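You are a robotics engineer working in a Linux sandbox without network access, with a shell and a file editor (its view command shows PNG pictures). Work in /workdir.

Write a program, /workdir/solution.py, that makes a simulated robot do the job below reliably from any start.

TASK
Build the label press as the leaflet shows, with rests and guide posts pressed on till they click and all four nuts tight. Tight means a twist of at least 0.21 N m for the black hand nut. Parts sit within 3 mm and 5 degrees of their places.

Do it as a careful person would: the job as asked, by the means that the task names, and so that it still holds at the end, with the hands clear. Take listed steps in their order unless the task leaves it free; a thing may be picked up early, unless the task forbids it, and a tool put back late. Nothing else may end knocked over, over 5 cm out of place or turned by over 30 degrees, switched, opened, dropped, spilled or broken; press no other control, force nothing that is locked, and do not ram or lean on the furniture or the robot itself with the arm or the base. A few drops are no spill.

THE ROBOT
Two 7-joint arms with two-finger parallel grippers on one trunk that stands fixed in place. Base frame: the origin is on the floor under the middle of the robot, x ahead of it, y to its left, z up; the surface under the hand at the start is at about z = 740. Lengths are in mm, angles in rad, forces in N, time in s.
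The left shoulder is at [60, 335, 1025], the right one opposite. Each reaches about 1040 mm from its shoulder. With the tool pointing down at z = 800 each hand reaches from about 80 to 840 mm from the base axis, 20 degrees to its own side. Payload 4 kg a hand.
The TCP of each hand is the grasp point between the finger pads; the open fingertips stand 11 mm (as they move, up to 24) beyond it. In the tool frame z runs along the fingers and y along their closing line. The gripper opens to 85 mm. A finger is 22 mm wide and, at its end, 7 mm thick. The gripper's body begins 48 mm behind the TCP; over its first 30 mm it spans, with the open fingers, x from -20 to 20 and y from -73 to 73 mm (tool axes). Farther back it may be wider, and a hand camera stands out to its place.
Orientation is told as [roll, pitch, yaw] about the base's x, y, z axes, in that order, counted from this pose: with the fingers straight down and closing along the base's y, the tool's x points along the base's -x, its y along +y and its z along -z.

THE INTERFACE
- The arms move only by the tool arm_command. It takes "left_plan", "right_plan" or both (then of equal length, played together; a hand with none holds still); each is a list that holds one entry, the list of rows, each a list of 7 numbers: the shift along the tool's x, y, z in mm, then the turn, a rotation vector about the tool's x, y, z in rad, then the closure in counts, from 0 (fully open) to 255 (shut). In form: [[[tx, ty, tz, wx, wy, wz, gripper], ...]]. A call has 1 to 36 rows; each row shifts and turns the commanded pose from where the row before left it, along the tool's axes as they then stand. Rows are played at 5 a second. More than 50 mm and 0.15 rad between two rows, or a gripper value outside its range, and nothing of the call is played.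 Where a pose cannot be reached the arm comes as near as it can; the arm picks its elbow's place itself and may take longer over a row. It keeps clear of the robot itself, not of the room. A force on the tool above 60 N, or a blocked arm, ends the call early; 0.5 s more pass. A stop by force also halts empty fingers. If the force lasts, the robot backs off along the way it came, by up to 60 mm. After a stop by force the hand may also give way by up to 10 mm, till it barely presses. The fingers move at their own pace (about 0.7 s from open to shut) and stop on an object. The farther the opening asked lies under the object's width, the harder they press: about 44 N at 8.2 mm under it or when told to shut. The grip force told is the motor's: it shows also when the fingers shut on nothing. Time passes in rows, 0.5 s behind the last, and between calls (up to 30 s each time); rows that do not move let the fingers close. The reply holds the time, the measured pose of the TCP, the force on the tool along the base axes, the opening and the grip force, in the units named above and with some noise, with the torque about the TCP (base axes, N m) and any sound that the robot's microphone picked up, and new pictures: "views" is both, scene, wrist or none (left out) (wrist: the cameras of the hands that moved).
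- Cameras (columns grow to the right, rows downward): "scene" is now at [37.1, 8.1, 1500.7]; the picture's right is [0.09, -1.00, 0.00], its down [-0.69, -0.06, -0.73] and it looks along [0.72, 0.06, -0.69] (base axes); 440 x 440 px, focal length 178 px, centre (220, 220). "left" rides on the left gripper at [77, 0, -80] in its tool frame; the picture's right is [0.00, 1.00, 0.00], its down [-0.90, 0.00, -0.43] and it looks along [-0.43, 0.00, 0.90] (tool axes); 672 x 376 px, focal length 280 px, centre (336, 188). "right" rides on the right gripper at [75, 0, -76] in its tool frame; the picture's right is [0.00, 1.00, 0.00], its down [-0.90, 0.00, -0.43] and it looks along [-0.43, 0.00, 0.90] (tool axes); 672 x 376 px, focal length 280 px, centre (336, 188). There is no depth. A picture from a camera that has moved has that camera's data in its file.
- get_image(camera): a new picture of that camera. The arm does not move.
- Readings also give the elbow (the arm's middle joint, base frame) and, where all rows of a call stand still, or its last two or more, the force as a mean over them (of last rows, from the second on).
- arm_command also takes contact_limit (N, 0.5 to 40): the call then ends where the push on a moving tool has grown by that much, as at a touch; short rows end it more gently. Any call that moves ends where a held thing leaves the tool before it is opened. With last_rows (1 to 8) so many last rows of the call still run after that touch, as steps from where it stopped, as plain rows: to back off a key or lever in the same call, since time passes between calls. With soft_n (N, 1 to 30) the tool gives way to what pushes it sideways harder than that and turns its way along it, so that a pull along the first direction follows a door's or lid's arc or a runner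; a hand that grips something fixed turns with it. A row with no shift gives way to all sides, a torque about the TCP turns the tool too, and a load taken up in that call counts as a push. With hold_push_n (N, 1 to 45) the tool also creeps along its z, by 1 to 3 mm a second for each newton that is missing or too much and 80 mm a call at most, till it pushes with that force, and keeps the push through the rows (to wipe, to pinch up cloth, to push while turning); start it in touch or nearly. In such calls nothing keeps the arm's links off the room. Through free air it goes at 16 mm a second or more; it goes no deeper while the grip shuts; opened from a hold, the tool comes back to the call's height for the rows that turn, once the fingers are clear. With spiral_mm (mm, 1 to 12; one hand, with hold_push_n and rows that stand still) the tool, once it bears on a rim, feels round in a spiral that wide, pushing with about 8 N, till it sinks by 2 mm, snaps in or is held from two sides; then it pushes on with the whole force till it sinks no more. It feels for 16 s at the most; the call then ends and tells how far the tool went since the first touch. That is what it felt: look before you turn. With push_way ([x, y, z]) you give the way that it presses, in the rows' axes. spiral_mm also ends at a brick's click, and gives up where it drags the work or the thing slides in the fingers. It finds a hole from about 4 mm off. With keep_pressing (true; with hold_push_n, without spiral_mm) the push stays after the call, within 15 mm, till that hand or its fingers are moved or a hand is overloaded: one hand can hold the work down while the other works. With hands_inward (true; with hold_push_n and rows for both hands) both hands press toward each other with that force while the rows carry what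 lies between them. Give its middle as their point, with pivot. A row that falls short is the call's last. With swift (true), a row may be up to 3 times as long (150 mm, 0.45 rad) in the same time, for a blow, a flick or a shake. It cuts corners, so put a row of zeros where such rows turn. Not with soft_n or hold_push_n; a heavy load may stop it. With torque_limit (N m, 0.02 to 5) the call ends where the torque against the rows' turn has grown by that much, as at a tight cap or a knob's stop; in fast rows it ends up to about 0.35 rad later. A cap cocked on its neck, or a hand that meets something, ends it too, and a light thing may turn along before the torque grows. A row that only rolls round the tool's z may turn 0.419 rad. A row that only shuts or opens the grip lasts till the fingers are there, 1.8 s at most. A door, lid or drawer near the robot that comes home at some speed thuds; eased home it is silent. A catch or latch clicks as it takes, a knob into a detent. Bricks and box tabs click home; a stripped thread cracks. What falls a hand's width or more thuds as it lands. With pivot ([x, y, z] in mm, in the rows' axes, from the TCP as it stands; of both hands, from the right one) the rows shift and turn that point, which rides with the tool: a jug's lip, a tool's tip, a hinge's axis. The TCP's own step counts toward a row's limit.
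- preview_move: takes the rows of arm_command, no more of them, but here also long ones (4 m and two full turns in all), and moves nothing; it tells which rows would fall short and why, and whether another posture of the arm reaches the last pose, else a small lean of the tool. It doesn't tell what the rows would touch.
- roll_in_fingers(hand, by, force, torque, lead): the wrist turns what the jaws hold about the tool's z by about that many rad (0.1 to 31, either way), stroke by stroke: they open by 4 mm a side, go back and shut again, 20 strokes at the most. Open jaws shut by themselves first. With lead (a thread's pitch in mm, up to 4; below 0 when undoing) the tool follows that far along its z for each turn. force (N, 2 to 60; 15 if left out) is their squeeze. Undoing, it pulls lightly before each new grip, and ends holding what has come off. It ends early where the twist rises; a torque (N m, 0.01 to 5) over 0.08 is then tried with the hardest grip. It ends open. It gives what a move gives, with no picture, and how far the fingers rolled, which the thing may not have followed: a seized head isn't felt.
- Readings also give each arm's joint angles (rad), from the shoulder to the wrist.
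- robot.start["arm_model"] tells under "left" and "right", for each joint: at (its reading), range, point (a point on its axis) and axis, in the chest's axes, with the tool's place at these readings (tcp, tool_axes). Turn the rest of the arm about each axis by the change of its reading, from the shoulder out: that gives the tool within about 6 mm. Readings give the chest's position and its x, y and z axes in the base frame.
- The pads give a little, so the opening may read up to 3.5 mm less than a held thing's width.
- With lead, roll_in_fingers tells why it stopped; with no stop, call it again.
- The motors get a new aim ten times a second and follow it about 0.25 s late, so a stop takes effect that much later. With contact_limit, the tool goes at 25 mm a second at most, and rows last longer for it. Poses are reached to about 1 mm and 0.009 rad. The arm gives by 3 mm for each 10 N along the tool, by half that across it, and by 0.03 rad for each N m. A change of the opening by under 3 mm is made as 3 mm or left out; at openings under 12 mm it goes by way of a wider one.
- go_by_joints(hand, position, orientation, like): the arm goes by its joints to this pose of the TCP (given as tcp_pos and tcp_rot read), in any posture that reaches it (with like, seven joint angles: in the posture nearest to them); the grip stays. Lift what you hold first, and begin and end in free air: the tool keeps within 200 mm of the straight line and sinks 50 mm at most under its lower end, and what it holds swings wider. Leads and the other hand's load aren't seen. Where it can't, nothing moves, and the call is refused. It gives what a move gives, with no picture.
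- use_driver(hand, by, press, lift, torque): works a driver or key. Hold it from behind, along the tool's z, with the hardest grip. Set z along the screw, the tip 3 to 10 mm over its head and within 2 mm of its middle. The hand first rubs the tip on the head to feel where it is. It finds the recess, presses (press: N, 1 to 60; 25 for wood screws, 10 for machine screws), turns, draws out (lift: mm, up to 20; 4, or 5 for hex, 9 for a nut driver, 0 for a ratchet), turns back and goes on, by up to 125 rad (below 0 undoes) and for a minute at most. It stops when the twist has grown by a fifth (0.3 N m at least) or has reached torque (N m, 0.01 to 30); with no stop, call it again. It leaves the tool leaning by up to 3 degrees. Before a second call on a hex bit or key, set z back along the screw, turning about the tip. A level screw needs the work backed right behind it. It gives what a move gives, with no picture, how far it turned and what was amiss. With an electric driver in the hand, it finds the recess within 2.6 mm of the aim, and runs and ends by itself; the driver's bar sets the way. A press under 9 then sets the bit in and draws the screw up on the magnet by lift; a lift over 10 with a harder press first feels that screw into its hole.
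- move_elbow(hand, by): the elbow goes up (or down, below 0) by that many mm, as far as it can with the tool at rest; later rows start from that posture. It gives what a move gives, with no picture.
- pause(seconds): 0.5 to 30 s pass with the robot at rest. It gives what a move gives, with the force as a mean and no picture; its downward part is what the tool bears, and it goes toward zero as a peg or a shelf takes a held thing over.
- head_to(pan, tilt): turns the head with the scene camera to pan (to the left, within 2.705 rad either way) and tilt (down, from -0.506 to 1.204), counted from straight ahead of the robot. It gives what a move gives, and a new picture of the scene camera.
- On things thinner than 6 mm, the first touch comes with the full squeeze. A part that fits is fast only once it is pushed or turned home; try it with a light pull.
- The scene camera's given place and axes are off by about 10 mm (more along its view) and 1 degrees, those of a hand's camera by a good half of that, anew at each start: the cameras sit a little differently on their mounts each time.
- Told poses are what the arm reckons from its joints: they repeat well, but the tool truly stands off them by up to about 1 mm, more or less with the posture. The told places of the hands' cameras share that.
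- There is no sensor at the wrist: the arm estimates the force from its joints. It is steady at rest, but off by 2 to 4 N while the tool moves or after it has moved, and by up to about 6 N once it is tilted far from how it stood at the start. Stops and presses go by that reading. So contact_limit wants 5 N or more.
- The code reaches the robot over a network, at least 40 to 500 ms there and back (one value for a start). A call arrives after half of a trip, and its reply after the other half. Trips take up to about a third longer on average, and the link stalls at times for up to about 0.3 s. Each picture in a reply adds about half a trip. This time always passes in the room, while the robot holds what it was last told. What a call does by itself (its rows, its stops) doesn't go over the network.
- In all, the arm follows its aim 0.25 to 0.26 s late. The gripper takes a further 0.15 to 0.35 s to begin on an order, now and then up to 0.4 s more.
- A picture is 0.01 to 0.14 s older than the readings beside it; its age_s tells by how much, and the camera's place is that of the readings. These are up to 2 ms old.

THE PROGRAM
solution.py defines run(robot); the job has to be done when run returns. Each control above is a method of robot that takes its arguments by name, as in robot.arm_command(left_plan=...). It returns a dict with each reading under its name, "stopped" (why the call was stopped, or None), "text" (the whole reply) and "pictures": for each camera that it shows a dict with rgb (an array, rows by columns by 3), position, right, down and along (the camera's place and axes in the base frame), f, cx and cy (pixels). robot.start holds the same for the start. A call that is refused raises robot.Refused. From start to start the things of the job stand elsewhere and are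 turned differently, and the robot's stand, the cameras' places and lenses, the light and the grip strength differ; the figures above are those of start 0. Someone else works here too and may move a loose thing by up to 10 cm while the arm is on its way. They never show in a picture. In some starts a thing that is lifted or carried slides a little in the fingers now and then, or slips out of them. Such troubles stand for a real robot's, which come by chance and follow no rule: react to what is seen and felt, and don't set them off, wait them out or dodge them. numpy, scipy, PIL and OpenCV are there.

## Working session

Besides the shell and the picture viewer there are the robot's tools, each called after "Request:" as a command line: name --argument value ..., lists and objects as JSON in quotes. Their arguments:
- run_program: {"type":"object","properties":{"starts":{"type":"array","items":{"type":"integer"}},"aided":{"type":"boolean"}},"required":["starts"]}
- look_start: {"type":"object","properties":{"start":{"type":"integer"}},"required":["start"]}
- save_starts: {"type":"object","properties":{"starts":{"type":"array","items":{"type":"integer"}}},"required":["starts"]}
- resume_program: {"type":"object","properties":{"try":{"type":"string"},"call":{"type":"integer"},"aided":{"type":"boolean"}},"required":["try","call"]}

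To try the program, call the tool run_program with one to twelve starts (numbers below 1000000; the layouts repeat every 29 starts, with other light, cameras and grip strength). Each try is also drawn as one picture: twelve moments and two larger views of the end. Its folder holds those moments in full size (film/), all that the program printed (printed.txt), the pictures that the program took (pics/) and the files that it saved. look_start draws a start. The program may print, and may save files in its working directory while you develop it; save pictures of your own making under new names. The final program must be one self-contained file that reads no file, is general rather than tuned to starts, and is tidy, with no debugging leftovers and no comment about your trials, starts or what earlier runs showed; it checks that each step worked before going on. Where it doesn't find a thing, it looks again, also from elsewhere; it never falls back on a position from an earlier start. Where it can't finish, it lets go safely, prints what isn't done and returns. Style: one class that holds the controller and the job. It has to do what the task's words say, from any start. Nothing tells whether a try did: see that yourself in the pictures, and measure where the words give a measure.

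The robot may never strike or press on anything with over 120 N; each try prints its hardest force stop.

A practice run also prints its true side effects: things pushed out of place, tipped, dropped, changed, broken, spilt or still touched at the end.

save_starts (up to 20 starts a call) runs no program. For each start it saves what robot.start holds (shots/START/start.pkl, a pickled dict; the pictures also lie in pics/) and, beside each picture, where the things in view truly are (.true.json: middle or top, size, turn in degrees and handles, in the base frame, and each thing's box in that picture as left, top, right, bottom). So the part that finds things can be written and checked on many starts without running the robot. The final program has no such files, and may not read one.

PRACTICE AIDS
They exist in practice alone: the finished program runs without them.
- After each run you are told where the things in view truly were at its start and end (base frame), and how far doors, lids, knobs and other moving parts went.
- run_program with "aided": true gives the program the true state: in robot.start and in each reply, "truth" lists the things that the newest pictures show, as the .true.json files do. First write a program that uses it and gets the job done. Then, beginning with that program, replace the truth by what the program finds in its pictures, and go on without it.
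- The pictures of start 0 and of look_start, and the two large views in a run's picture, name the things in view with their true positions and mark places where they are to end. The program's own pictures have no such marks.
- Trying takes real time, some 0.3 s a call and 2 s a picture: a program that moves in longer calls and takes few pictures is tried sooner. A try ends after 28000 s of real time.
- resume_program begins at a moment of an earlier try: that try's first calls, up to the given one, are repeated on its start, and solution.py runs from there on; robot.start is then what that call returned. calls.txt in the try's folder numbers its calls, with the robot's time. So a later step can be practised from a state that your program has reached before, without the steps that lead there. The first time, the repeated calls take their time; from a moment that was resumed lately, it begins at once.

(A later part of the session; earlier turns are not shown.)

```bash
cd /workdir && cat src/d_fit.py src/e_find.py
```

```text
# ---------------------------------------------------------------- fitting shapes to pictures
# A view has image, camera (pose: right, down, along), f, centre, tool and opening.

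def project(view, points, camera=None):
    local = carry(inverse(view.camera if camera is None else camera), points)
    return view.centre + view.f * local[..., :2] / np.maximum(local[..., 2:], 1.0)


def on_level(view, pixels, z):
    """Where the rays through the pixels meet the level z."""
    pixels = (np.asarray(pixels, float) - view.centre) / view.f
    rays = np.concatenate([pixels, np.ones_like(pixels[..., :1])], -1) @ view.camera[:3, :3].T
    eye = view.camera[:3, 3]
    return eye + rays * (z - eye[2]) / np.minimum(rays[..., 2:], -1e-3)


def pick_up(image, pixels):
    """The image at (rows, columns, 2) sub-pixel places."""
    pixels = pixels.astype(np.float32)
    return cv2.remap(image, pixels[..., 0], pixels[..., 1], cv2.INTER_LINEAR,
                     borderMode=cv2.BORDER_REPLICATE)


def in_sight(view, points, others=(), border=4):
    """Which points are in the picture and behind neither the hand nor the others."""
    pixels, eye = project(view, points), view.camera[:3, 3]
    seen = ((pixels > border) & (pixels < np.array(view.image.shape[1::-1]) - border - 1)).all(1)
    for form, frame in [(gripper_shape(view.opening), view.tool), *others]:
        back = inverse(frame)
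        seen[seen] = ~hidden(form, carry(back, points[seen]), carry(back, eye), slack=-1.2)
    return seen


def visible_edges(view, form, frame, others=()):
    """The samples that should show, their pixels, and the picture's normals there.
    Of twin edges that run together in the picture only the nearer one counts."""
    eye = carry(inverse(frame), view.camera[:3, 3])
    edges = edges_from(form, eye)
    edges = edges[~hidden(form, edges[:, :3], eye)]
    edges = edges[in_sight(view, carry(frame, edges[:, :3]), others)]
    pixels, along, twin = (project(view, carry(frame, edges[:, :3] + step))
                           for step in (0, 0.1 * edges[:, 3:6], edges[:, 8:] * (0, 0, 1)))
    normals = (along - pixels)[:, ::-1] * (1, -1) / np.maximum(norm(along - pixels), 1e-9)[:, None]
    apart = abs(((twin - pixels) * normals).sum(1))
    edges[(apart > 1) & (apart < 4), 7] *= 0.3
    clear = (edges[:, 8] * (eye[2] - edges[:, 2]) <= 0) | (apart > 4)
    return edges[clear], pixels[clear], normals[clear]


def edge_strength(view, edges, pixels, normals, reach):
    """How much the picture looks like each edge, at half-pixel offsets along its normal."""
    count = int(2 * reach)
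    offsets = np.arange(-count - 5, count + 6) / 2
    places = pixels[:, None] + offsets[:, None] * normals[:, None]
    beside = normals[:, None, ::-1] * (1, -1)
    profile = sum(pick_up(view.image, places + k * beside) for k in (-1, 0, 1)) / 3
    step = norm(profile[:, 6:-4] - profile[:, 4:-6] + profile[:, 7:-3] - profile[:, 3:-7]) / 2
    red = profile[..., 0]
    ridge = (red[:, 4:-6] + red[:, 5:-5] + red[:, 6:-4]) / 3 - (red[:, :-10] + red[:, 10:]) / 2
    return offsets[5:-5], np.where(edges[:, 6:7] > 0, np.maximum(ridge, 0), step)


def match_edges(view, form, frame, others, reach):
    """For each sample that should show, the nearby place in the picture where it does."""
    edges, pixels, normals = visible_edges(view, form, frame, others)
    match = SimpleNamespace(points=edges[:, :3], normals=normals, targets=pixels,
                            expected=edges[:, 7], weights=edges[:, 7], offsets=np.zeros(0))
    if len(edges):
        offsets, strength = edge_strength(view, edges, pixels, normals, reach + 0.5)
        before, here, after = strength[:, :-2], strength[:, 1:-1], strength[:, 2:]
        peaks = (here >= before) & (here > after) & (here > view.grain)
        worth = peaks * np.sqrt(here) * np.exp(-0.5 * (offsets[1:-1] / reach) ** 2)
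        best = np.arange(len(edges)), worth.argmax(1)
        bend = np.minimum(before[best] - 2 * here[best] + after[best], -1e-6)
        match.offsets = offsets[1:-1][best[1]] + np.clip(
            0.25 * (before[best] - after[best]) / bend, -0.25, 0.25)
        match.targets = pixels + match.offsets[:, None] * normals
        match.weights = edges[:, 7] * peaks[best] * np.minimum(here[best] / (4 * view.grain), 1)
    return match


def misfit(view, match, frame, camera=None):
    return ((project(view, carry(frame, match.points), camera) - match.targets)
            * match.normals).sum(1)


def solve(residuals, weights, start, spread, scale):
    """Robust least squares; each unknown is expected within its spread of zero."""
    x, prior = np.array(start, float), 1 / np.square(spread)
    now = residuals(x)
    nudge = np.minimum(spread, 1.0) * 1e-3
    slope = np.stack([(residuals(x + step) - now) / step.sum() for step in np.diag(nudge)], 1)
    change = np.zeros(len(x))
    for _ in range(5):
        trust = weights / (1 + ((now + slope @ change) / scale) ** 2) ** 2
        change = -np.linalg.solve(slope.T * trust @ slope + np.diag(prior),
                                  slope.T * trust @ now + prior * x)
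    return x + change


def fit(views, form, frame, spread, others=(), reaches=(4, 3, 2, 1.5), about=None):
    """Moves a shape onto its edges in the views. It shifts and turns in the frame `about`
    (else its own) by about `spread`: three lengths, three angles.
    Gives the pose, the share of its edges that were found, and how many should show."""
    about = frame if about is None else about
    back, x = inverse(about) @ frame, np.zeros(6)

    def moved(x):
        return about @ pose(x[:3], x[3:]) @ back

    def residuals(x):
        return np.concatenate([misfit(view, match, moved(x)) for view, match in zip(views, matches)])

    for reach in reaches:
        matches = [match_edges(view, form, moved(x), others, reach) for view in views]
        weights = np.concatenate([match.weights for match in matches])
        x = solve(residuals, weights, x, np.maximum(spread, 1e-4), max(0.8, reach / 2))
    expected = np.concatenate([match.expected for match in matches])
    found = expected @ ((weights > 0) & (np.abs(residuals(x)) < 1.0))
    return moved(x), found / max(expected.sum(), 1e-6), expected.sum()


def search(view, form, frames, reach, others=()):
    """Coarse start for a fit: the best of the frames, each shifted level by up to reach mm."""
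    if view.tensor is None:
        dx, dy = (cv2.Sobel(view.image, cv2.CV_32F, *way) / 4 for way in ((1, 0), (0, 1)))
        tensor = np.dstack([(dx * dx).sum(2), (dx * dy).sum(2), (dy * dy).sum(2)])
        tensor /= (tensor[..., :1] + tensor[..., 2:]) + (4 * view.grain) ** 2
        view.tensor = cv2.GaussianBlur(tensor, (0, 0), 1.0)
    best, best_score = frames[0], -np.inf
    for frame in frames:
        edges, pixels, normals = visible_edges(view, form, frame, others)
        if len(edges) < 6:
            continue
        few = slice(None, None, 1 + len(edges) // 150)
        points, weights, (nx, ny) = carry(frame, edges[few, :3]), edges[few, 7], normals[few].T
        step = 1.6 * norm(points.mean(0) - view.camera[:3, 3]) / view.f
        ticks = np.arange(-int(reach / step), int(reach / step) + 1) * step
        shifts = np.array([(x, y, 0) for x in ticks for y in ticks])
        xx, xy, yy = np.moveaxis(pick_up(view.tensor, project(view, points + shifts[:, None])), 2, 0)
        across = xx * nx * nx + 2 * xy * nx * ny + yy * ny * ny
        scores = (1.5 * across - 0.5 * (xx + yy)) @ weights / (weights.sum() + 10)
        if scores.max() > best_score:
            best, best_score = shifted(frame, shifts[scores.argmax()]), scores.max()
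    return best


def solve_mount(views, matches, board):
    """The camera's offset from its told pose, and the board's pose, that suit all views."""
    def unpack(x):
        return pose(x[:3], x[3:6]), board @ flat(*x[6:])

    def residuals(x):
        offset, frame = unpack(x)
        return np.concatenate([misfit(view, match, frame, view.told @ offset)
                               for view, match in zip(views, matches)])

    x, weights = np.zeros(10), np.concatenate([match.weights for match in matches])
    spread = np.array([5, 5, 10, 0.01, 0.01, 0.01, 30, 30, 2, 0.1]) / 4
    for scale in (100, 20, 5, 1.5, 1.5):
        x = solve(residuals, weights, x, spread, scale)
    return (*unpack(x), np.median(np.abs(residuals(x))))


# ---------------------------------------------------------------- finding parts by colour

def colour_masks(view):
    """One mask for each colour of part, with the light's cast and level taken from the table."""
    if view.masks is None:
        r, g, b = np.moveaxis(view.image + 1, 2, 0)
        table = (r < 0.92 * g) & (r > 0.62 * g) & (b < 0.95 * g) & (b > 0.62 * g) & (g > 60)
        level = np.median(view.image[table], 0) if table.mean() > 0.01 else (120, 152, 117)
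        r, g, b = 0.79 * r / level[0], g / level[1], 0.77 * b / level[2]
        grey = (np.abs(r / g - 1.02) < 0.13) & (np.abs(b / g - 0.98) < 0.16)
        yellow = (r > 0.95 * g) & (r < 1.7 * g) & (b < 0.62 * g) & (b < 0.5 * r) & (g > 0.25)
        masks = {
            "table": table,
            "brown": (r > 1.12 * g) & (r < 1.7 * g) & (b > 0.7 * g) & (g < 0.9) & (g > 0.15),
            "wood": (r > 1.1 * g) & (r < 1.6 * g) & (b < 0.8 * g) & (b > 0.35 * g) & (g > 0.45),
            "steel": grey & (g > 0.45),
            "white": grey & (g > 0.8),
            "yellow": yellow,
            "brass": yellow | ((r > 0.9 * g) & (b < 1.1 * g) & (g > 0.9)),
            "blue": (b > 1.25 * g) & (b > 1.6 * r),
            "red": (r > 1.9 * g) & (r > 0.45),
            "black": (grey & (g < 0.75)) | ((np.maximum(r, g) < 0.25) & (r < 1.2 * g)),
        }
        view.masks = {name: mask.astype(np.float32) for name, mask in masks.items()}
    return view.masks


def shadow(form, frame, points):
    """Which of the (n, 2) places lie under a shape that has this pose."""
    back = inverse(frame)
    below = np.c_[points, np.full(len(points), frame[2, 3] - 200)]
    return hidden(form, carry(back, below), carry(back, frame[:3, 3] + (0, 0, 1e6)), slack=0)


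def radius_of(form):
    return norm(form.edges[:, :2]).max()


def colour_peaks(view, form, stance, face, others):
    """Poses at which a shape's footprint covers its colour, seen on the level face.
    The stance is the shape's pose over the origin; it is tried in all turns about z."""
    size = norm(form.edges[:, :3]).max()
    cell = max(1.5, size / 30)
    x0, x1, y0, y1 = TABLE_AREA
    grid = np.stack(np.meshgrid(np.arange(x0 - 50, x1, cell), np.arange(y0, y1, cell), [face],
                                indexing="ij"), -1)[:, :, 0]
    pixels = project(view, grid)
    inside = ((pixels > 0) & (pixels < view.image.shape[1::-1])).all(2)
    if not inside.any():
        return []
    window = np.ix_(inside.any(1), inside.any(0))
    grid, pixels, inside = grid[window], pixels[window], inside[window]
    colour = pick_up(colour_masks(view)[form.colour], pixels) * (inside & (grid[..., 0] > x0))
    coloured = colour > 0
    colour[coloured] *= in_sight(view, grid[coloured], others)
    ticks = np.arange(-int(size / cell) - 3, int(size / cell) + 4) * cell
    around = np.stack(np.meshgrid(ticks, ticks, indexing="ij"), -1).reshape(-1, 2)
    period = min(form.period, np.pi) if tilt_of(stance) % np.pi < 0.01 else 2 * np.pi
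    body = getattr(form, "coloured", form)
    yaws = np.arange(0, period - 0.01, ROUND if size < 40 else rad(6))
    scores = []
    for yaw in yaws:
        core = shadow(body, flat(0, 0, 0, yaw) @ stance, around).astype(np.float32)
        core = core.reshape(len(ticks), -1)
        rim = cv2.dilate(core, np.ones((7, 7))) - core
        scores.append(cv2.filter2D(colour, -1, core / core.sum() - 0.6 * rim / rim.sum(),
                                   borderType=cv2.BORDER_CONSTANT))
    score, best = np.max(scores, 0), np.argmax(scores, 0)
    peaks = []
    while len(peaks) < form.count + 3 and score.max() > 0.3:
        at = np.unravel_index(score.argmax(), score.shape)
        peaks.append(flat(*grid[at][:2], 0, yaws[best[at]]) @ stance)
        score[norm(grid - grid[at]) < max(12, 0.3 * size)] = 0
    return peaks


def colour_share(view, form, frame, others=()):
    """How much of what should show of a shape has the shape's colour."""
    points = surface_of(getattr(form, "coloured", form))
    points = points[~hidden(form, points, carry(inverse(frame), view.camera[:3, 3]))]
    points = carry(frame, points)
    points = points[in_sight(view, points, others)]
    if not len(points):
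        return 0.0
    return pick_up(colour_masks(view)[form.colour], project(view, points)[None]).mean()


def refit(view, form, frame, reach, others=()):
    """A part that lies flat, looked for within reach mm of the frame."""
    about = pose(frame[:3, 3])
    upright_round = form.period == ROUND and tilt_of(frame) % np.pi < 0.1
    step = 0 if upright_round else 1.5 / radius_of(form)
    turns = np.arange(-3, 4) * step if step else [0]
    frame = search(view, form, [about @ flat(0, 0, 0, a) @ inverse(about) @ frame for a in turns],
                   reach, others)
    return fit([view], form, frame, (3, 3, 0.2, 0, 0, step), others, about=pose(frame[:3, 3]))


def shows_whole(view, form, frame, others=()):
    """Whether a part would lie within the picture, near enough and mostly uncovered."""
    points = carry(frame, form.edges[:, :3])
    pixels, eye = project(view, points), view.camera[:3, 3]
    return (((pixels > 2) & (pixels < np.array(view.image.shape[1::-1]) - 3)).all()
            and norm(frame[:2, 3] - eye[:2]) < eye[2] - frame[2, 3]
            and in_sight(view, points, others).mean() > 0.7)


def overlap(a, b):
    """Whether two things, each a shape and its pose, take up the same room."""
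    return any(distance_to(*one, carry(frame, 0.8 * surface_of(form) + (0, 0, 0.1 * form.face))) < -0.5
               for one, (form, frame) in ((a, b), (b, a)))


def confirm(view, form, frame, reach, others=()):
    """The share of a part's edges that show near the frame (0 if it isn't there), and its pose."""
    frame, share, _ = refit(view, form, frame, reach, others)
    there = (share > 0.78 and shows_whole(view, form, frame, others)
             and colour_share(view, form, frame, others) > 0.2)
    return share * there, frame


def detect(view, form, others=(), stance=None):
    """The poses of the parts of a kind that the view shows, best first."""
    if stance is None:
        stance = pose((0, 0, TABLE))
    turns = (0, np.pi) if form.period > np.pi else (0,)
    found = [confirm(view, form, peak @ flat(0, 0, 0, turn), 6 + 0.15 * radius_of(form), others)
             for peak in colour_peaks(view, form, stance, stance[2, 3] + form.face, others)
             for turn in turns]
    return [frame for share, frame in sorted(found, key=lambda item: -item[0]) if share]


def sight_board(view, guess, turns):
    """The board near the guess, as a camera shows it whose pose is only roughly known."""
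    frames = [shifted(guess, (0, 0, z)) @ flat(0, 0, 0, turn)
              for z in range(-20, 21, 5) for turn in turns]
    frame = search(view, BOARD, frames, 20)
    return fit([view], BOARD, frame, (5, 5, 5, 0.02, 0.02, 0.02), (), (5, 4, 3, 2, 1.5))


def detect_board(view):
    """The board's pose, or None."""
    for peak in colour_peaks(view, BOARD, pose((0, 0, BOARD_TOP)), BOARD_TOP, ())[:2]:
        for quarters in (0, 2, 1, 3):
            frame, share, count = sight_board(view, peak @ flat(0, 0, 0, quarters * QUARTER),
                                              np.arange(-4, 5) * 0.02)
            if share > 0.8 and count > 150:
                return flat(*frame[:2, 3], BOARD_TOP, yaw_of(frame))
    return None
```

```bash
cd /workdir && cat src/f_arm.py src/g_ctl.py src/h_1_look.py
```

```text
# ---------------------------------------------------------------- the arms' reach

SIDE = {"left": 1, "right": -1}
WRIST = 309.5
REACH = 718.0
LEAN = rad(25)
LEANS = (LEAN, rad(35), rad(12))
HOVER = 75.0
TWIST = 0.42


def heading_of(tool):
    return np.arctan2(tool[0, 1], -tool[1, 1])


def stretch(hand, tool):
    """How far the wrist stands from the shoulder; infinite beyond the last joint's range."""
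    arm = carry(tool, (0, 0, -WRIST)) - (60, 335 * SIDE[hand], 1025)
    twisted = abs(heading_of(tool) - np.arctan2(arm[1], arm[0])) > rad(150)
    return np.inf if twisted else norm(arm)


def within_reach(hand, tool, reach=REACH):
    """The tool pose, drawn level toward the shoulder as far as is needed."""
    arm = carry(tool, (0, 0, -WRIST)) - (60, 335 * SIDE[hand], 1025)
    share = np.sqrt(reach ** 2 - arm[2] ** 2) / norm(arm[:2])
    return shifted(tool, arm * (1, 1, 0) * min(0, share - 1))


def between(start, goal, share):
    """A tool pose on the way from start to goal; the heading never passes the back."""
    a, b = heading_of(start), heading_of(goal)
    first, last = flat(0, 0, 0, -a) @ start, flat(0, 0, 0, -b) @ goal
    turn = flat(0, 0, 0, a + share * (b - a)) @ first @ pose(turn=share * turn_of(inverse(first) @ last))
    return pose(start[:3, 3] + share * (goal[:3, 3] - start[:3, 3]), turn[:3, :3])


def way(start, goal, step):
    """Tool poses, one for each row, at most step mm apart; long ways begin and end slowly."""
    turn = sum(norm(turn_of(inverse(between(start, goal, s)) @ between(start, goal, s + 0.25)))
               for s in (0, 0.25, 0.5, 0.75))
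    count = max(1, int(np.ceil(max(norm(goal[:3, 3] - start[:3, 3]) / step, turn / 0.13))))
    sizes = np.ones(count) if step < 10 else np.array([0.4, *np.ones(count), 0.3])
    return [between(start, goal, share) for share in np.cumsum(sizes) / sizes.sum()]


def grip_pose(grip, lean):
    """The tool's pose in a part's frame."""
    x, y, z, heading, width = grip
    tool = tool_pose((0, 0, 0), heading, lean)
    behind = np.interp(lean, (0, rad(20)), (11, 4))
    corner = carry(flat(x, y, z, heading), (-behind, 0, 0))
    return shifted(tool, corner - carry(tool, (-11, 0, fingertip(width))))


def points_of(things, near, within):
    """The surface points of (shape, pose) things that lie within a level distance of a place."""
    points = np.vstack([np.zeros((0, 3))] + [carry(frame, surface_of(form)) for form, frame in things])
    return points[norm(points[:, :2] - near[:2]) < within]


def awkwardness(hand, tool, opening, obstacles):
    """The cost of a tool pose: infinite out of reach or too close to the obstacle points."""
    far = max(stretch(hand, tool), stretch(hand, raised(tool, 40)))
    if far > REACH:
        return np.inf
    near = obstacles[np.square(obstacles - tool[:3, 3]).sum(1) < (55 + opening / 2) ** 2]
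    room = distance_to(gripper_shape(opening), tool, near)
    outward = np.arctan2(tool[1, 3] - 335 * SIDE[hand], tool[0, 3] - 60)
    return (np.inf if room < 1 else 3 * max(0, 8 - room) + 0.2 * max(0, far - 690)
            + 4 * abs(heading_of(tool) - outward))


def best_turn(hand, form, frame, tool_in_part, opening, obstacles):
    """Of the turns that leave a part the same, the best for this hand: (cost, turn)."""
    return min((awkwardness(hand, frame @ flat(0, 0, 0, turn) @ tool_in_part, opening, obstacles), turn)
               for turn in np.arange(0, 2 * np.pi - 0.01, form.period))


def closure_for(opening):
    return float(np.clip(np.interp(opening, (0, 18.4, 35.2, 52.4, 68.3, 85),
                                   (255, 200, 150, 100, 50, 0)), 0, 255))


def camera_pose(picture):
    axes = np.array([picture["right"], picture["down"], picture["along"]]).T
    return pose(picture["position"], Rotation.from_matrix(axes).as_matrix())


class PressBuilder:
    """Drives the two arms and builds the press. A loose part has a frame, a fitted one a place
    on the board, an unseen one neither. What does not work out raises RuntimeError."""

    def __init__(self, robot):
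        self.robot = robot
        self.reading = robot.start
        self.aim = {hand: self.tool(hand) for hand in SIDE}
        self.closure = {hand: 0.0 for hand in SIDE}
        self.mount = {hand: inverse(self.tool(hand)) @ camera_pose(robot.start["pictures"][hand])
                      for hand in SIDE}
        self.offset = {hand: np.eye(4) for hand in SIDE}
        self.board = None
        self.parts = [SimpleNamespace(form=form, frame=None, place=None)
                      for form in PARTS for _ in range(form.count)]
        self.held = None
        self.snapped = False

    # ------------------------------------------------------------ moving

    def tool(self, hand):
        turn = Rotation.from_euler("xyz", self.reading[hand + "_tcp_rot"]).as_matrix()
        return pose(self.reading[hand + "_tcp_pos"], turn @ np.diag([-1.0, 1.0, -1.0]))

    def opening(self, hand):
        return self.reading[hand + "_opening"]

    def call(self, control, **arguments):
        """Works a control; gives why it stopped early, or None."""
        self.reading = getattr(self.robot, control)(**arguments)
        self.snapped |= bool(re.search(r"heard:.*(snap|click)", self.reading["text"]))
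        return self.reading["stopped"]

    def play(self, ways, **options):
        """Takes each hand through its tool poses, one a row; gives why it stopped, or None."""
        count = max(len(poses) for poses in ways.values())
        for first in range(0, count, 36):
            plans = {}
            for hand, poses in ways.items():
                rows = []
                for index in range(first, min(first + 36, count)):
                    goal = poses[min(index, len(poses) - 1)]
                    step = inverse(self.aim[hand]) @ goal
                    rows.append([*map(float, step[:3, 3]), *map(float, turn_of(step)),
                                 self.closure[hand]])
                    self.aim[hand] = goal
                plans[hand + "_plan"] = [rows]
            stopped = self.call("arm_command", **plans, **options)
            for hand in ways:
                if stopped or norm((self.tool(hand) - self.aim[hand])[:3, 3]) > 15:
                    self.aim[hand] = self.tool(hand)
            if stopped:
                return stopped
        return None

    def move(self, hand, *goals, step=42.0, **options):
        poses = [self.aim[hand]]
        for goal in goals:
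            if not np.allclose(goal, poses[-1]):
                poses += way(poses[-1], goal, step)
        return self.play({hand: [within_reach(hand, tool) for tool in poses[1:] + poses[-1:]]}, **options)

    def travel(self, hand, goal, height=880.0):
        """Goes up to the height, across, and down to the goal."""
        ends = [raised(end, max(0, height - end[2, 3])) for end in (self.aim[hand], goal)]
        return self.move(hand, *ends, goal)

    def set_jaws(self, hand, opening):
        self.closure[hand] = closure_for(opening)
        self.play({hand: [self.aim[hand]]})

    def home(self, hand):
        return tool_pose((560, 400 * SIDE[hand], 950), 0, LEAN)

    def park(self, hand):
        if norm((self.aim[hand] - self.home(hand))[:3, 3]) > 30:
            self.travel(hand, self.home(hand))

    def make_way_for(self, hand):
        for other in SIDE:
            if other != hand:
                self.park(other)

    # ------------------------------------------------------------ looking

    def look(self, hand):
        picture = self.robot.get_image(camera=hand)["pictures"][hand]
        told = camera_pose(picture)
        return SimpleNamespace(
            image=cv2.GaussianBlur(picture["rgb"].astype(np.float32), (0, 0), 0.6),
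            f=picture["f"], centre=np.array([picture["cx"], picture["cy"]]) - 0.5, grain=4.0,
            told=told, camera=told @ self.offset[hand], tool=self.tool(hand),
            opening=self.opening(hand), tensor=None, masks=None)

    def viewpoint(self, hand, target, distance, heading=0.0, lean=LEAN):
        """A tool pose whose camera looks at the target, or from as near to there as it can."""
        tool = tool_pose((0, 0, 0), heading, lean)
        tool = shifted(tool, target - carry(tool @ self.mount[hand], (0, 0, distance)))
        return within_reach(hand, tool, REACH - 10)

    def get_ready(self):
        """Turns the hands so that their cameras ride on top and look straight down."""
        for hand, side in SIDE.items():
            goal = self.home(hand)
            angles = Rotation.from_matrix(goal[:3, :3] @ np.diag([-1.0, 1.0, -1.0])).as_euler("xyz")
            self.call("go_by_joints", hand=hand, position=goal[:3, 3].tolist(),
                      orientation=angles.tolist(), like=[0, 0.4, 0, 1.8, 0, 0.5, 0])
            self.aim[hand] = self.tool(hand)

    def look_at(self, hand, target, distance, heading=0.0, lean=LEAN):
        self.make_way_for(hand)
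        self.closure[hand] = 0.0
        self.travel(hand, self.viewpoint(hand, target, distance, heading, lean), 850)
        return self.look(hand)

    def loose(self, form=None):
        return [part for part in self.parts if part.frame is not None and (form is None or part.form is form)]

    def fitted(self):
        return [part for part in self.parts if part.place is not None]

    def unseen(self, form):
        return [part for part in self.parts if part.form is form and part.frame is None
                and part.place is None and not (self.held and self.held.part is part)]

    def things(self, but=None):
        """The board and all the known parts, each as (shape, pose)."""
        return ([(BOARD, self.board)]
                + [(part.form, self.board @ part.place) for part in self.fitted() if part is not but]
                + [(part.form, part.frame) for part in self.loose() if part is not but])

    def take_in(self, view, wanted=None):
        """Brings the poses of the loose parts up to date; the wanted one has to show."""
        for part in self.loose():
            others = self.things(but=part)
            if part is wanted or shows_whole(view, part.form, part.frame, others):
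                share, frame = confirm(view, part.form, part.frame, 7, others)
                if share:
                    part.frame = frame
                elif part is wanted or colour_share(view, part.form, part.frame, others) < 0.15:
                    part.frame = None
        for form in PARTS:
            for frame in detect(view, form, self.things()) if self.unseen(form) else ():
                if self.unseen(form) and not any(overlap((form, frame), x) for x in self.things()):
                    self.unseen(form)[0].frame = frame

    def calibrate(self, hand):
        """Finds the board, and from several views of it how the camera truly sits on the hand."""
        side = SIDE[hand]
        for x, y in ((770, 0), (680, 0), (770, 150), (770, -150)):
            view = self.look_at(hand, (x, y, BOARD_TOP), 290, rad(-15) * side)
            board = detect_board(view)
            if board is not None:
                break
        else:
            raise RuntimeError("the board was not found")
        views, matches = [], []
        for ahead, distance, heading, lean in (
                (0, 0, 0, 0), (-30, 200, -70, 25), (0, 220, 20, 45), (-40, 190, -30, 8), (0, 190, -20, 30)):
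            if distance:
                view = self.look_at(hand, board[:3, 3] + (ahead, 0, 0), distance,
                                    rad(heading) * side, rad(lean))
            frame, share, _ = sight_board(view, board, (-0.02, 0, 0.02))
            if share > 0.8:
                views.append(view)
                matches.append(match_edges(view, BOARD, frame, (), 1.5))
                level = flat(*board[:2, 3], BOARD_TOP, yaw_of(board))
                self.offset[hand], board, _ = solve_mount(views, matches, level)
        if len(views) < 3:
            raise RuntimeError(f"the {hand} camera could not be calibrated")
        self.board = flat(*board[:2, 3], BOARD_TOP, yaw_of(board))

    def survey(self):
        for hand, side in SIDE.items():
            self.calibrate(hand)
            for x, y in ((600, 60), (620, 360), (810, 330)):
                self.take_in(self.look_at(hand, (x, y * side, TABLE), 290, rad(-20) * side * (y < 100)))

    def search_for(self, form):
        """Looks all over the table till no part of this kind is missing."""
        for hand, side in SIDE.items():
            for x, y in ((620, 180), (620, 400), (800, 450), (830, 220), (830, 0), (600, 0), (620, 560)):
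                if self.unseen(form):
                    self.take_in(self.look_at(hand, (x, y * side, TABLE), 300))

    def see_board(self, view, others=()):
        """The board's pose as this view shows it, with all that is fitted to it."""
        press = merged([(BOARD, np.zeros(3))] + [(part.form, part.place[:3, 3]) for part in self.fitted()])
        spread = (3, 3, 1, 0.004, 0.004, 0.02)
        frame, share, count = fit(view, press, self.board, spread, others, (6, 4, 3, 2, 1.5))
        if share < 0.6:
            turned = [self.board @ flat(0, 0, 0, turn) for turn in np.arange(-4, 5) * 0.012]
            frame, share, count = fit(view, press, search(view, press, turned, 12, others), spread, others)
        self.note("  board share", share, count)
        if share < 0.5 or count < 40:
            raise RuntimeError("the board is not where it was")
        self.board = flat(*frame[:2, 3], BOARD_TOP, yaw_of(frame))
        return frame
```

```bash
cd /workdir && cat src/h_2_hands.py src/h_3_job.py
```

```text
    # ------------------------------------------------------------ picking up and setting down

    def obstacles(self, form, frame, but=None):
        """The points around a part's pose that the fingers might meet."""
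        points = points_of(self.things(but), frame[:3, 3], radius_of(form) + 70)
        return points[points[:, 2] > frame[2, 3] + 1]

    def plan(self, part, goal, leans=LEANS):
        """The best hand and grip to bring a part to the goal, or None."""
        here, there = (self.obstacles(part.form, frame, part) for frame in (part.frame, goal))
        best = None
        for hand in SIDE:
            for grip in part.form.grips:
                for lean in leans:
                    tool, width = grip_pose(grip, lean), grip[4]
                    drop, goal_turn = best_turn(hand, part.form, goal, tool, width + 8, there)
                    if drop == np.inf:
                        continue
                    for gap in (16, 9):
                        pick, turn = best_turn(hand, part.form, part.frame, tool, width + gap, here)
                        cost = pick + drop + 16 - gap + 8 * abs(lean - leans[0]) + 0.03 * width
                        if cost < (best.cost if best else np.inf):
                            best = SimpleNamespace(
                                cost=cost, part=part, hand=hand, width=width, opening=width + gap,
                                tool=tool, turn=flat(0, 0, 0, turn), goal_turn=flat(0, 0, 0, goal_turn))
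        return best

    def lookout(self, hand, tool, form, frame):
        """The tool pose, raised till its camera has all of a part in the picture."""
        for height in np.arange(HOVER, 200, 25):
            camera = raised(tool, height) @ self.mount[hand]
            local = carry(inverse(camera) @ frame, form.edges[:, :3])
            if (np.abs(local[:, :2]) < local[:, 2:] * (1.05, 0.55)).all():
                break
        return raised(tool, height)

    def pick(self, plan):
        """Looks at the part from above and takes it; tells whether the hand now holds it."""
        hand, part, before = plan.hand, plan.part, plan.part.frame
        self.make_way_for(hand)
        self.closure[hand] = 0.0
        self.travel(hand, self.lookout(hand, before @ plan.turn @ plan.tool, part.form, before))
        view = self.look(hand)
        self.take_in(view, part)
        if part.frame is None or not alike(before, part.frame, 12, 0.3):
            return False
        tool = part.frame @ plan.turn @ plan.tool
        if awkwardness(hand, tool, plan.opening, self.obstacles(part.form, part.frame, part)) == np.inf:
            return False
        self.aim[hand] = view.tool
        self.closure[hand] = closure_for(plan.opening)
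        self.move(hand, raised(tool, 40))
        self.aim[hand] = self.tool(hand)
        if not self.move(hand, tool, step=4, contact_limit=10):
            self.set_jaws(hand, plan.width - 9)
            if self.grips(plan):
                plan.held = inverse(self.tool(hand)) @ part.frame @ plan.turn
                self.held, part.frame = plan, None
                return True
        self.let_go(hand, plan.opening)
        return False

    def grips(self, plan):
        return -6 < self.opening(plan.hand) - plan.width < 2.5

    def let_go(self, hand, opening):
        self.held = None
        self.set_jaws(hand, opening)
        self.move(hand, raised(self.aim[hand], HOVER))

    def bring(self, plan, frame):
        """Carries the held part to a pose, just high enough to pass over everything."""
        hand, form = plan.hand, plan.part.form
        goal = frame @ inverse(plan.held)
        now = self.aim[hand] @ plan.held
        extent = max(50, norm(carry(now, surface_of(form))[:, :2] - self.aim[hand][:2, 3]).max()) + 10
        things, top = self.things(), TABLE
        for share in np.linspace(0, 1, 12):
            points = points_of(things, between(self.aim[hand], goal, share)[:3, 3], extent)
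            top = max(top, points[:, 2].max(initial=0))
        if self.travel(hand, goal, top + 15 + goal[2, 3] - frame[2, 3]):
            raise RuntimeError(f"the {form.name} was lost on the way")

    def see_held(self, view, plan):
        """Measures how the part sits in the fingers."""
        frame = view.tool @ plan.held
        about = flat(*frame[:3, 3], 0) @ flat(0, 0, 0, heading_of(view.tool))
        about[:2, 3] = carry(view.tool, (0, 0, 15))[:2]
        size = radius_of(plan.part.form)
        spread = (2, 2, 0.7, 0.002, 0.002, 0.0006 * size)
        frame, share, _ = fit(view, plan.part.form, frame, spread, (), (6, 4, 3, 2, 1.5), about)
        if share < 0.6:
            raise RuntimeError(f"the {plan.part.form.name} is not in the fingers as it should be")
        plan.held = inverse(view.tool) @ frame
        return frame

    def line_up(self, plan, place, height):
        """Holds the part over its place on the board; gives the tool's pose with the part home."""
        hand = plan.hand
        for _ in range(3):
            view = self.look(hand)
            held = self.see_held(view, plan)
            board = self.see_board(view, [(plan.part.form, held)])
            seat = flat(*carry(board, place[:3, 3]), yaw_of(board @ place)) @ plan.goal_turn
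            if plan.part.form.period == ROUND:
                seat = flat(*seat[:3, 3], yaw_of(held))
            tool = seat @ inverse(plan.held)
            self.aim[hand] = view.tool
            if norm((seat - held)[:2, 3]) < 3 and norm(turn_of(inverse(seat) @ held)) < 0.03:
                break
            self.move(hand, raised(tool, height))
        return tool

    def lower(self, hand, tool, entry, limit=15):
        """Feels down to a tool pose from just over the entry height; gives what is left of the way."""
        self.move(hand, raised(tool, entry + 3), step=8)
        self.aim[hand] = self.tool(hand)
        self.move(hand, raised(tool, entry + 2), raised(tool, -1.5), step=1.5, contact_limit=limit)
        return self.tool(hand)[2, 3] - tool[2, 3]

    def feel(self, hand, force, width):
        """Presses straight down, feeling round for the hole."""
        down = -self.tool(hand)[2, :3]
        self.play({hand: [self.aim[hand]] * 5}, hold_push_n=force, spiral_mm=width, push_way=down.tolist())
        self.aim[hand] = self.tool(hand)

    def take(self, form, goal, leans=LEANS):
        """Picks up a part of this kind that can be set down at the goal; gives the plan."""
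        for _ in range(8):
            if not self.loose(form):
                self.search_for(form)
            parts = self.loose(form)
            if not parts:
                raise RuntimeError(f"no {form.name} was found")
            plans = [plan for plan in (self.plan(part, goal, leans) for part in parts) if plan]
            if not plans:
                self.hand_across(parts, goal, leans)
                continue
            plan = min(plans, key=lambda plan: plan.cost)
            if self.pick(plan):
                return plan
        raise RuntimeError(f"the {form.name} could not be picked up")

    def free_spots(self, part, near, keep_clear=()):
        """Poses on the table with room around them for a part, the nearest first."""
        things = self.things(but=part) + list(keep_clear)
        spots = [flat(x, y, TABLE, yaw) for x in range(545, 860, 25) for y in range(-500, 501, 25)
                 for yaw in np.arange(0, part.form.period - 0.01, QUARTER)]
        for spot in sorted(spots, key=lambda spot: norm((spot - near)[:2, 3])):
            points = carry(spot, surface_of(part.form)[::5])
            if points[:, 0].min() > TABLE_AREA[0] + 20 and all(
                    distance_to(*thing, points) > 35 for thing in things):
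                yield spot

    def set_aside(self, part, spot):
        """Moves a loose part to a spot on the table; tells whether there was a way to try."""
        plan = self.plan(part, spot)
        if plan and self.pick(plan):
            spot = spot @ plan.goal_turn
            self.bring(plan, raised(spot, 15))
            self.see_held(self.look(plan.hand), plan)
            self.lower(plan.hand, spot @ inverse(plan.held), 3)
            part.frame = spot
            self.let_go(plan.hand, plan.opening)
        return plan is not None

    def hand_across(self, parts, goal, leans):
        """Moves one of the parts to a spot from which it can be brought to the goal."""
        for part in sorted(parts, key=lambda part: norm((part.frame - goal)[:2, 3])):
            for spot in self.free_spots(part, goal):
                if self.plan(SimpleNamespace(form=part.form, frame=spot), goal, leans) and self.set_aside(part, spot):
                    return
        raise RuntimeError(f"no {parts[0].form.name} can be reached")

    # ------------------------------------------------------------ the job

    def put_on(self, plan, place, entry):
        """Sets the held part onto its pins or studs; rests and posts are pressed till they click."""
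        hand, form = plan.hand, plan.part.form
        clicks = form is REST or form is POST
        for _ in range(4):
            tool = self.line_up(plan, place, entry + 12)
            left = self.lower(hand, tool, entry)
            if clicks or left > 2:
                self.feel(hand, 35 if clicks else 12, 3)
                left = self.tool(hand)[2, 3] - tool[2, 3]
                self.note("felt", left)
            if self.snapped if clicks else left < 2:
                return
            self.move(hand, raised(tool, entry + 12), step=8)
        raise RuntimeError(f"the {form.name} would not go on")

    def screw_on(self, plan, place, entry):
        """Sets the held nut onto its stud and turns it till it is tight."""
        hand = plan.hand
        tool = self.line_up(plan, place, entry + 12)
        if self.lower(hand, raised(tool, entry - 7), 7, 7) > 5:
            self.feel(hand, 8, 3)
        self.held = None
        for _ in range(6):
            turned, tight = self.roll(hand)
            self.note("rolled", turned, tight, "left", self.tool(hand)[2, 3] - tool[2, 3])
            if tight and turned < 0.6:
                return
            self.move(hand, pose([*self.aim[hand][:2, 3], tool[2, 3] + 3], tool[:3, :3]), step=4)
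        raise RuntimeError("a nut would not come tight")

    def roll(self, hand):
        """Screws down, then unwinds the open hand; gives the turn and whether the twist rose."""
        before = self.reading[hand + "_joint angles"][6]
        stopped = self.call("roll_in_fingers", hand=hand, by=31, lead=1.25, torque=TWIST)
        turned = float(re.search(r"fingers rolled: (\S+)", self.reading["text"])[1])
        self.aim[hand], self.closure[hand] = self.tool(hand), closure_for(self.opening(hand))
        back = SIDE[hand] * (before - self.reading[hand + "_joint angles"][6])
        turns = np.linspace(0, back, int(abs(back) / 0.35) + 2)
        self.play({hand: [self.aim[hand] @ flat(0, 0, 0, turn) for turn in turns[1:]]})
        return turned, "rose to the torque" in (stopped or "")

    def fit_part(self, form, place, entry):
        goal = self.board @ place
        plan = self.take(form, raised(goal, entry), (0.0,)) if form is NUT else self.take(form, goal)
        self.bring(plan, raised(self.board @ place @ plan.goal_turn, entry + 12))
        self.snapped = False
        (self.screw_on if form is NUT else self.put_on)(plan, place, entry)
        self.let_go(plan.hand, max(plan.width + 8, self.opening(plan.hand)))
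        self.check(plan, place)

    def check(self, plan, place):
        """Makes sure from a picture that a part sits in its place."""
        hand, form = plan.hand, plan.part.form
        self.set_jaws(hand, 85)
        view = self.look(hand)
        seat = self.see_board(view, [(form, self.board @ place)]) @ place
        frame, share, _ = fit(view, form, seat, (2, 2, 2, 0.02, 0.02, 0.02), self.things())
        self.note("check", form.name, share, (inverse(seat) @ frame)[:3, 3], np.degrees(turn_of(inverse(seat) @ frame)))
        if share < 0.5 or not alike(seat, frame, 3.5, rad(5)):
            raise RuntimeError(f"the {form.name} does not sit in its place")
        plan.part.place = place

    def handle(self, hand, goal):
        """How a hand holds the board by a guide post or its bare pin: pose on the board, width."""
        place = pose((-70, 105.5 * SIDE[hand], 0))
        capped = any(alike(part.place, place, 1, 1) for part in self.fitted())
        grips = POST.grips if capped else [(0, 0, 2.5, 0, 10)]
        points = carry(inverse(self.board), self.obstacles(POST, self.board @ place))
        points = points[norm(points[:, :2] - place[:2, 3]) > 11]
        holds = [place @ flat(0, 0, 0, turn) @ grip_pose(grip, lean)
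                 for grip in grips for lean in LEANS[:2] for turn in np.arange(-8, 9) * ROUND]
        costs = [sum(awkwardness(hand, board @ hold, 33, carry(board, points))
                     for board in (self.board, goal)) for hold in holds]
        if min(costs) == np.inf:
            raise RuntimeError("the board cannot be reached")
        return holds[np.argmin(costs)], grips[0][4]

    def slide_board(self, goal):
        """Slides the board over the table with both hands."""
        for hand in SIDE:
            hold, width = self.handle(hand, goal)
            self.closure[hand] = 0.0
            self.travel(hand, raised(self.board @ hold, HOVER))
            view = self.look(hand)
            tool = self.see_board(view) @ hold
            self.aim[hand] = view.tool
            self.closure[hand] = closure_for(width + 14)
            self.move(hand, raised(tool, 40))
            self.aim[hand] = self.tool(hand)
            if self.move(hand, tool, step=4, contact_limit=10):
                raise RuntimeError("the board cannot be gripped")
        self.closure = {hand: closure_for(width - 9) for hand in SIDE}
        self.play({hand: [self.aim[hand]] for hand in SIDE})
        count = int(norm((goal - self.board)[:3, 3]) / 8 + abs(yaw_of(goal) - yaw_of(self.board)) / 0.04)
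        stopped = self.play({hand: [board @ inverse(self.board) @ self.aim[hand]
                                    for _, board in self.lane(goal, count + 2)] for hand in SIDE})
        self.board = goal
        self.closure = {hand: closure_for(width + 14) for hand in SIDE}
        self.play({hand: [self.aim[hand]] for hand in SIDE})
        self.play({hand: way(self.aim[hand], raised(self.aim[hand], HOVER), 42) for hand in SIDE})
        if stopped:
            raise RuntimeError("the board got stuck")

    def lane(self, goal, count=6):
        """The board on its way to the goal, as things."""
        return [(BOARD, flat(*(self.board + share * (goal - self.board))[:3, 3],
                             (1 - share) * yaw_of(self.board) + share * yaw_of(goal)))
                for share in np.linspace(0, 1, count)]

    def in_the_way(self, goal):
        """The loose parts that the board would meet, or come to stand too close to."""
        lane = self.lane(goal)
        return [part for part in self.loose() if any(
            distance_to(*thing, carry(part.frame, surface_of(part.form))) < room
            for thing, room in zip(lane, (0, 6, 6, 6, 6, 25)))]

    def move_board(self, goals):
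        for _ in range(8):
            goal = min(goals, key=lambda goal: len(self.in_the_way(goal)))
            parts = self.in_the_way(goal)
            if not parts:
                return self.slide_board(goal)
            if not any(self.set_aside(parts[0], spot) for spot in self.free_spots(parts[0], parts[0].frame, self.lane(goal))):
                break
        raise RuntimeError("the board's way could not be cleared")

    def draw_board_near(self):
        self.board_home = self.board
        self.move_board([flat(602, y, BOARD_TOP) for y in (0, 10, -10, 20, -20)])

    def steps(self):
        return ([("getting ready", self.get_ready), ("survey", self.survey), ("draw", self.draw_board_near)]
                + [(form.name, lambda a=(form, pose(place), entry): self.fit_part(*a)) for form, place, entry in STEPS])

    def note(self, *a):
        pass
```

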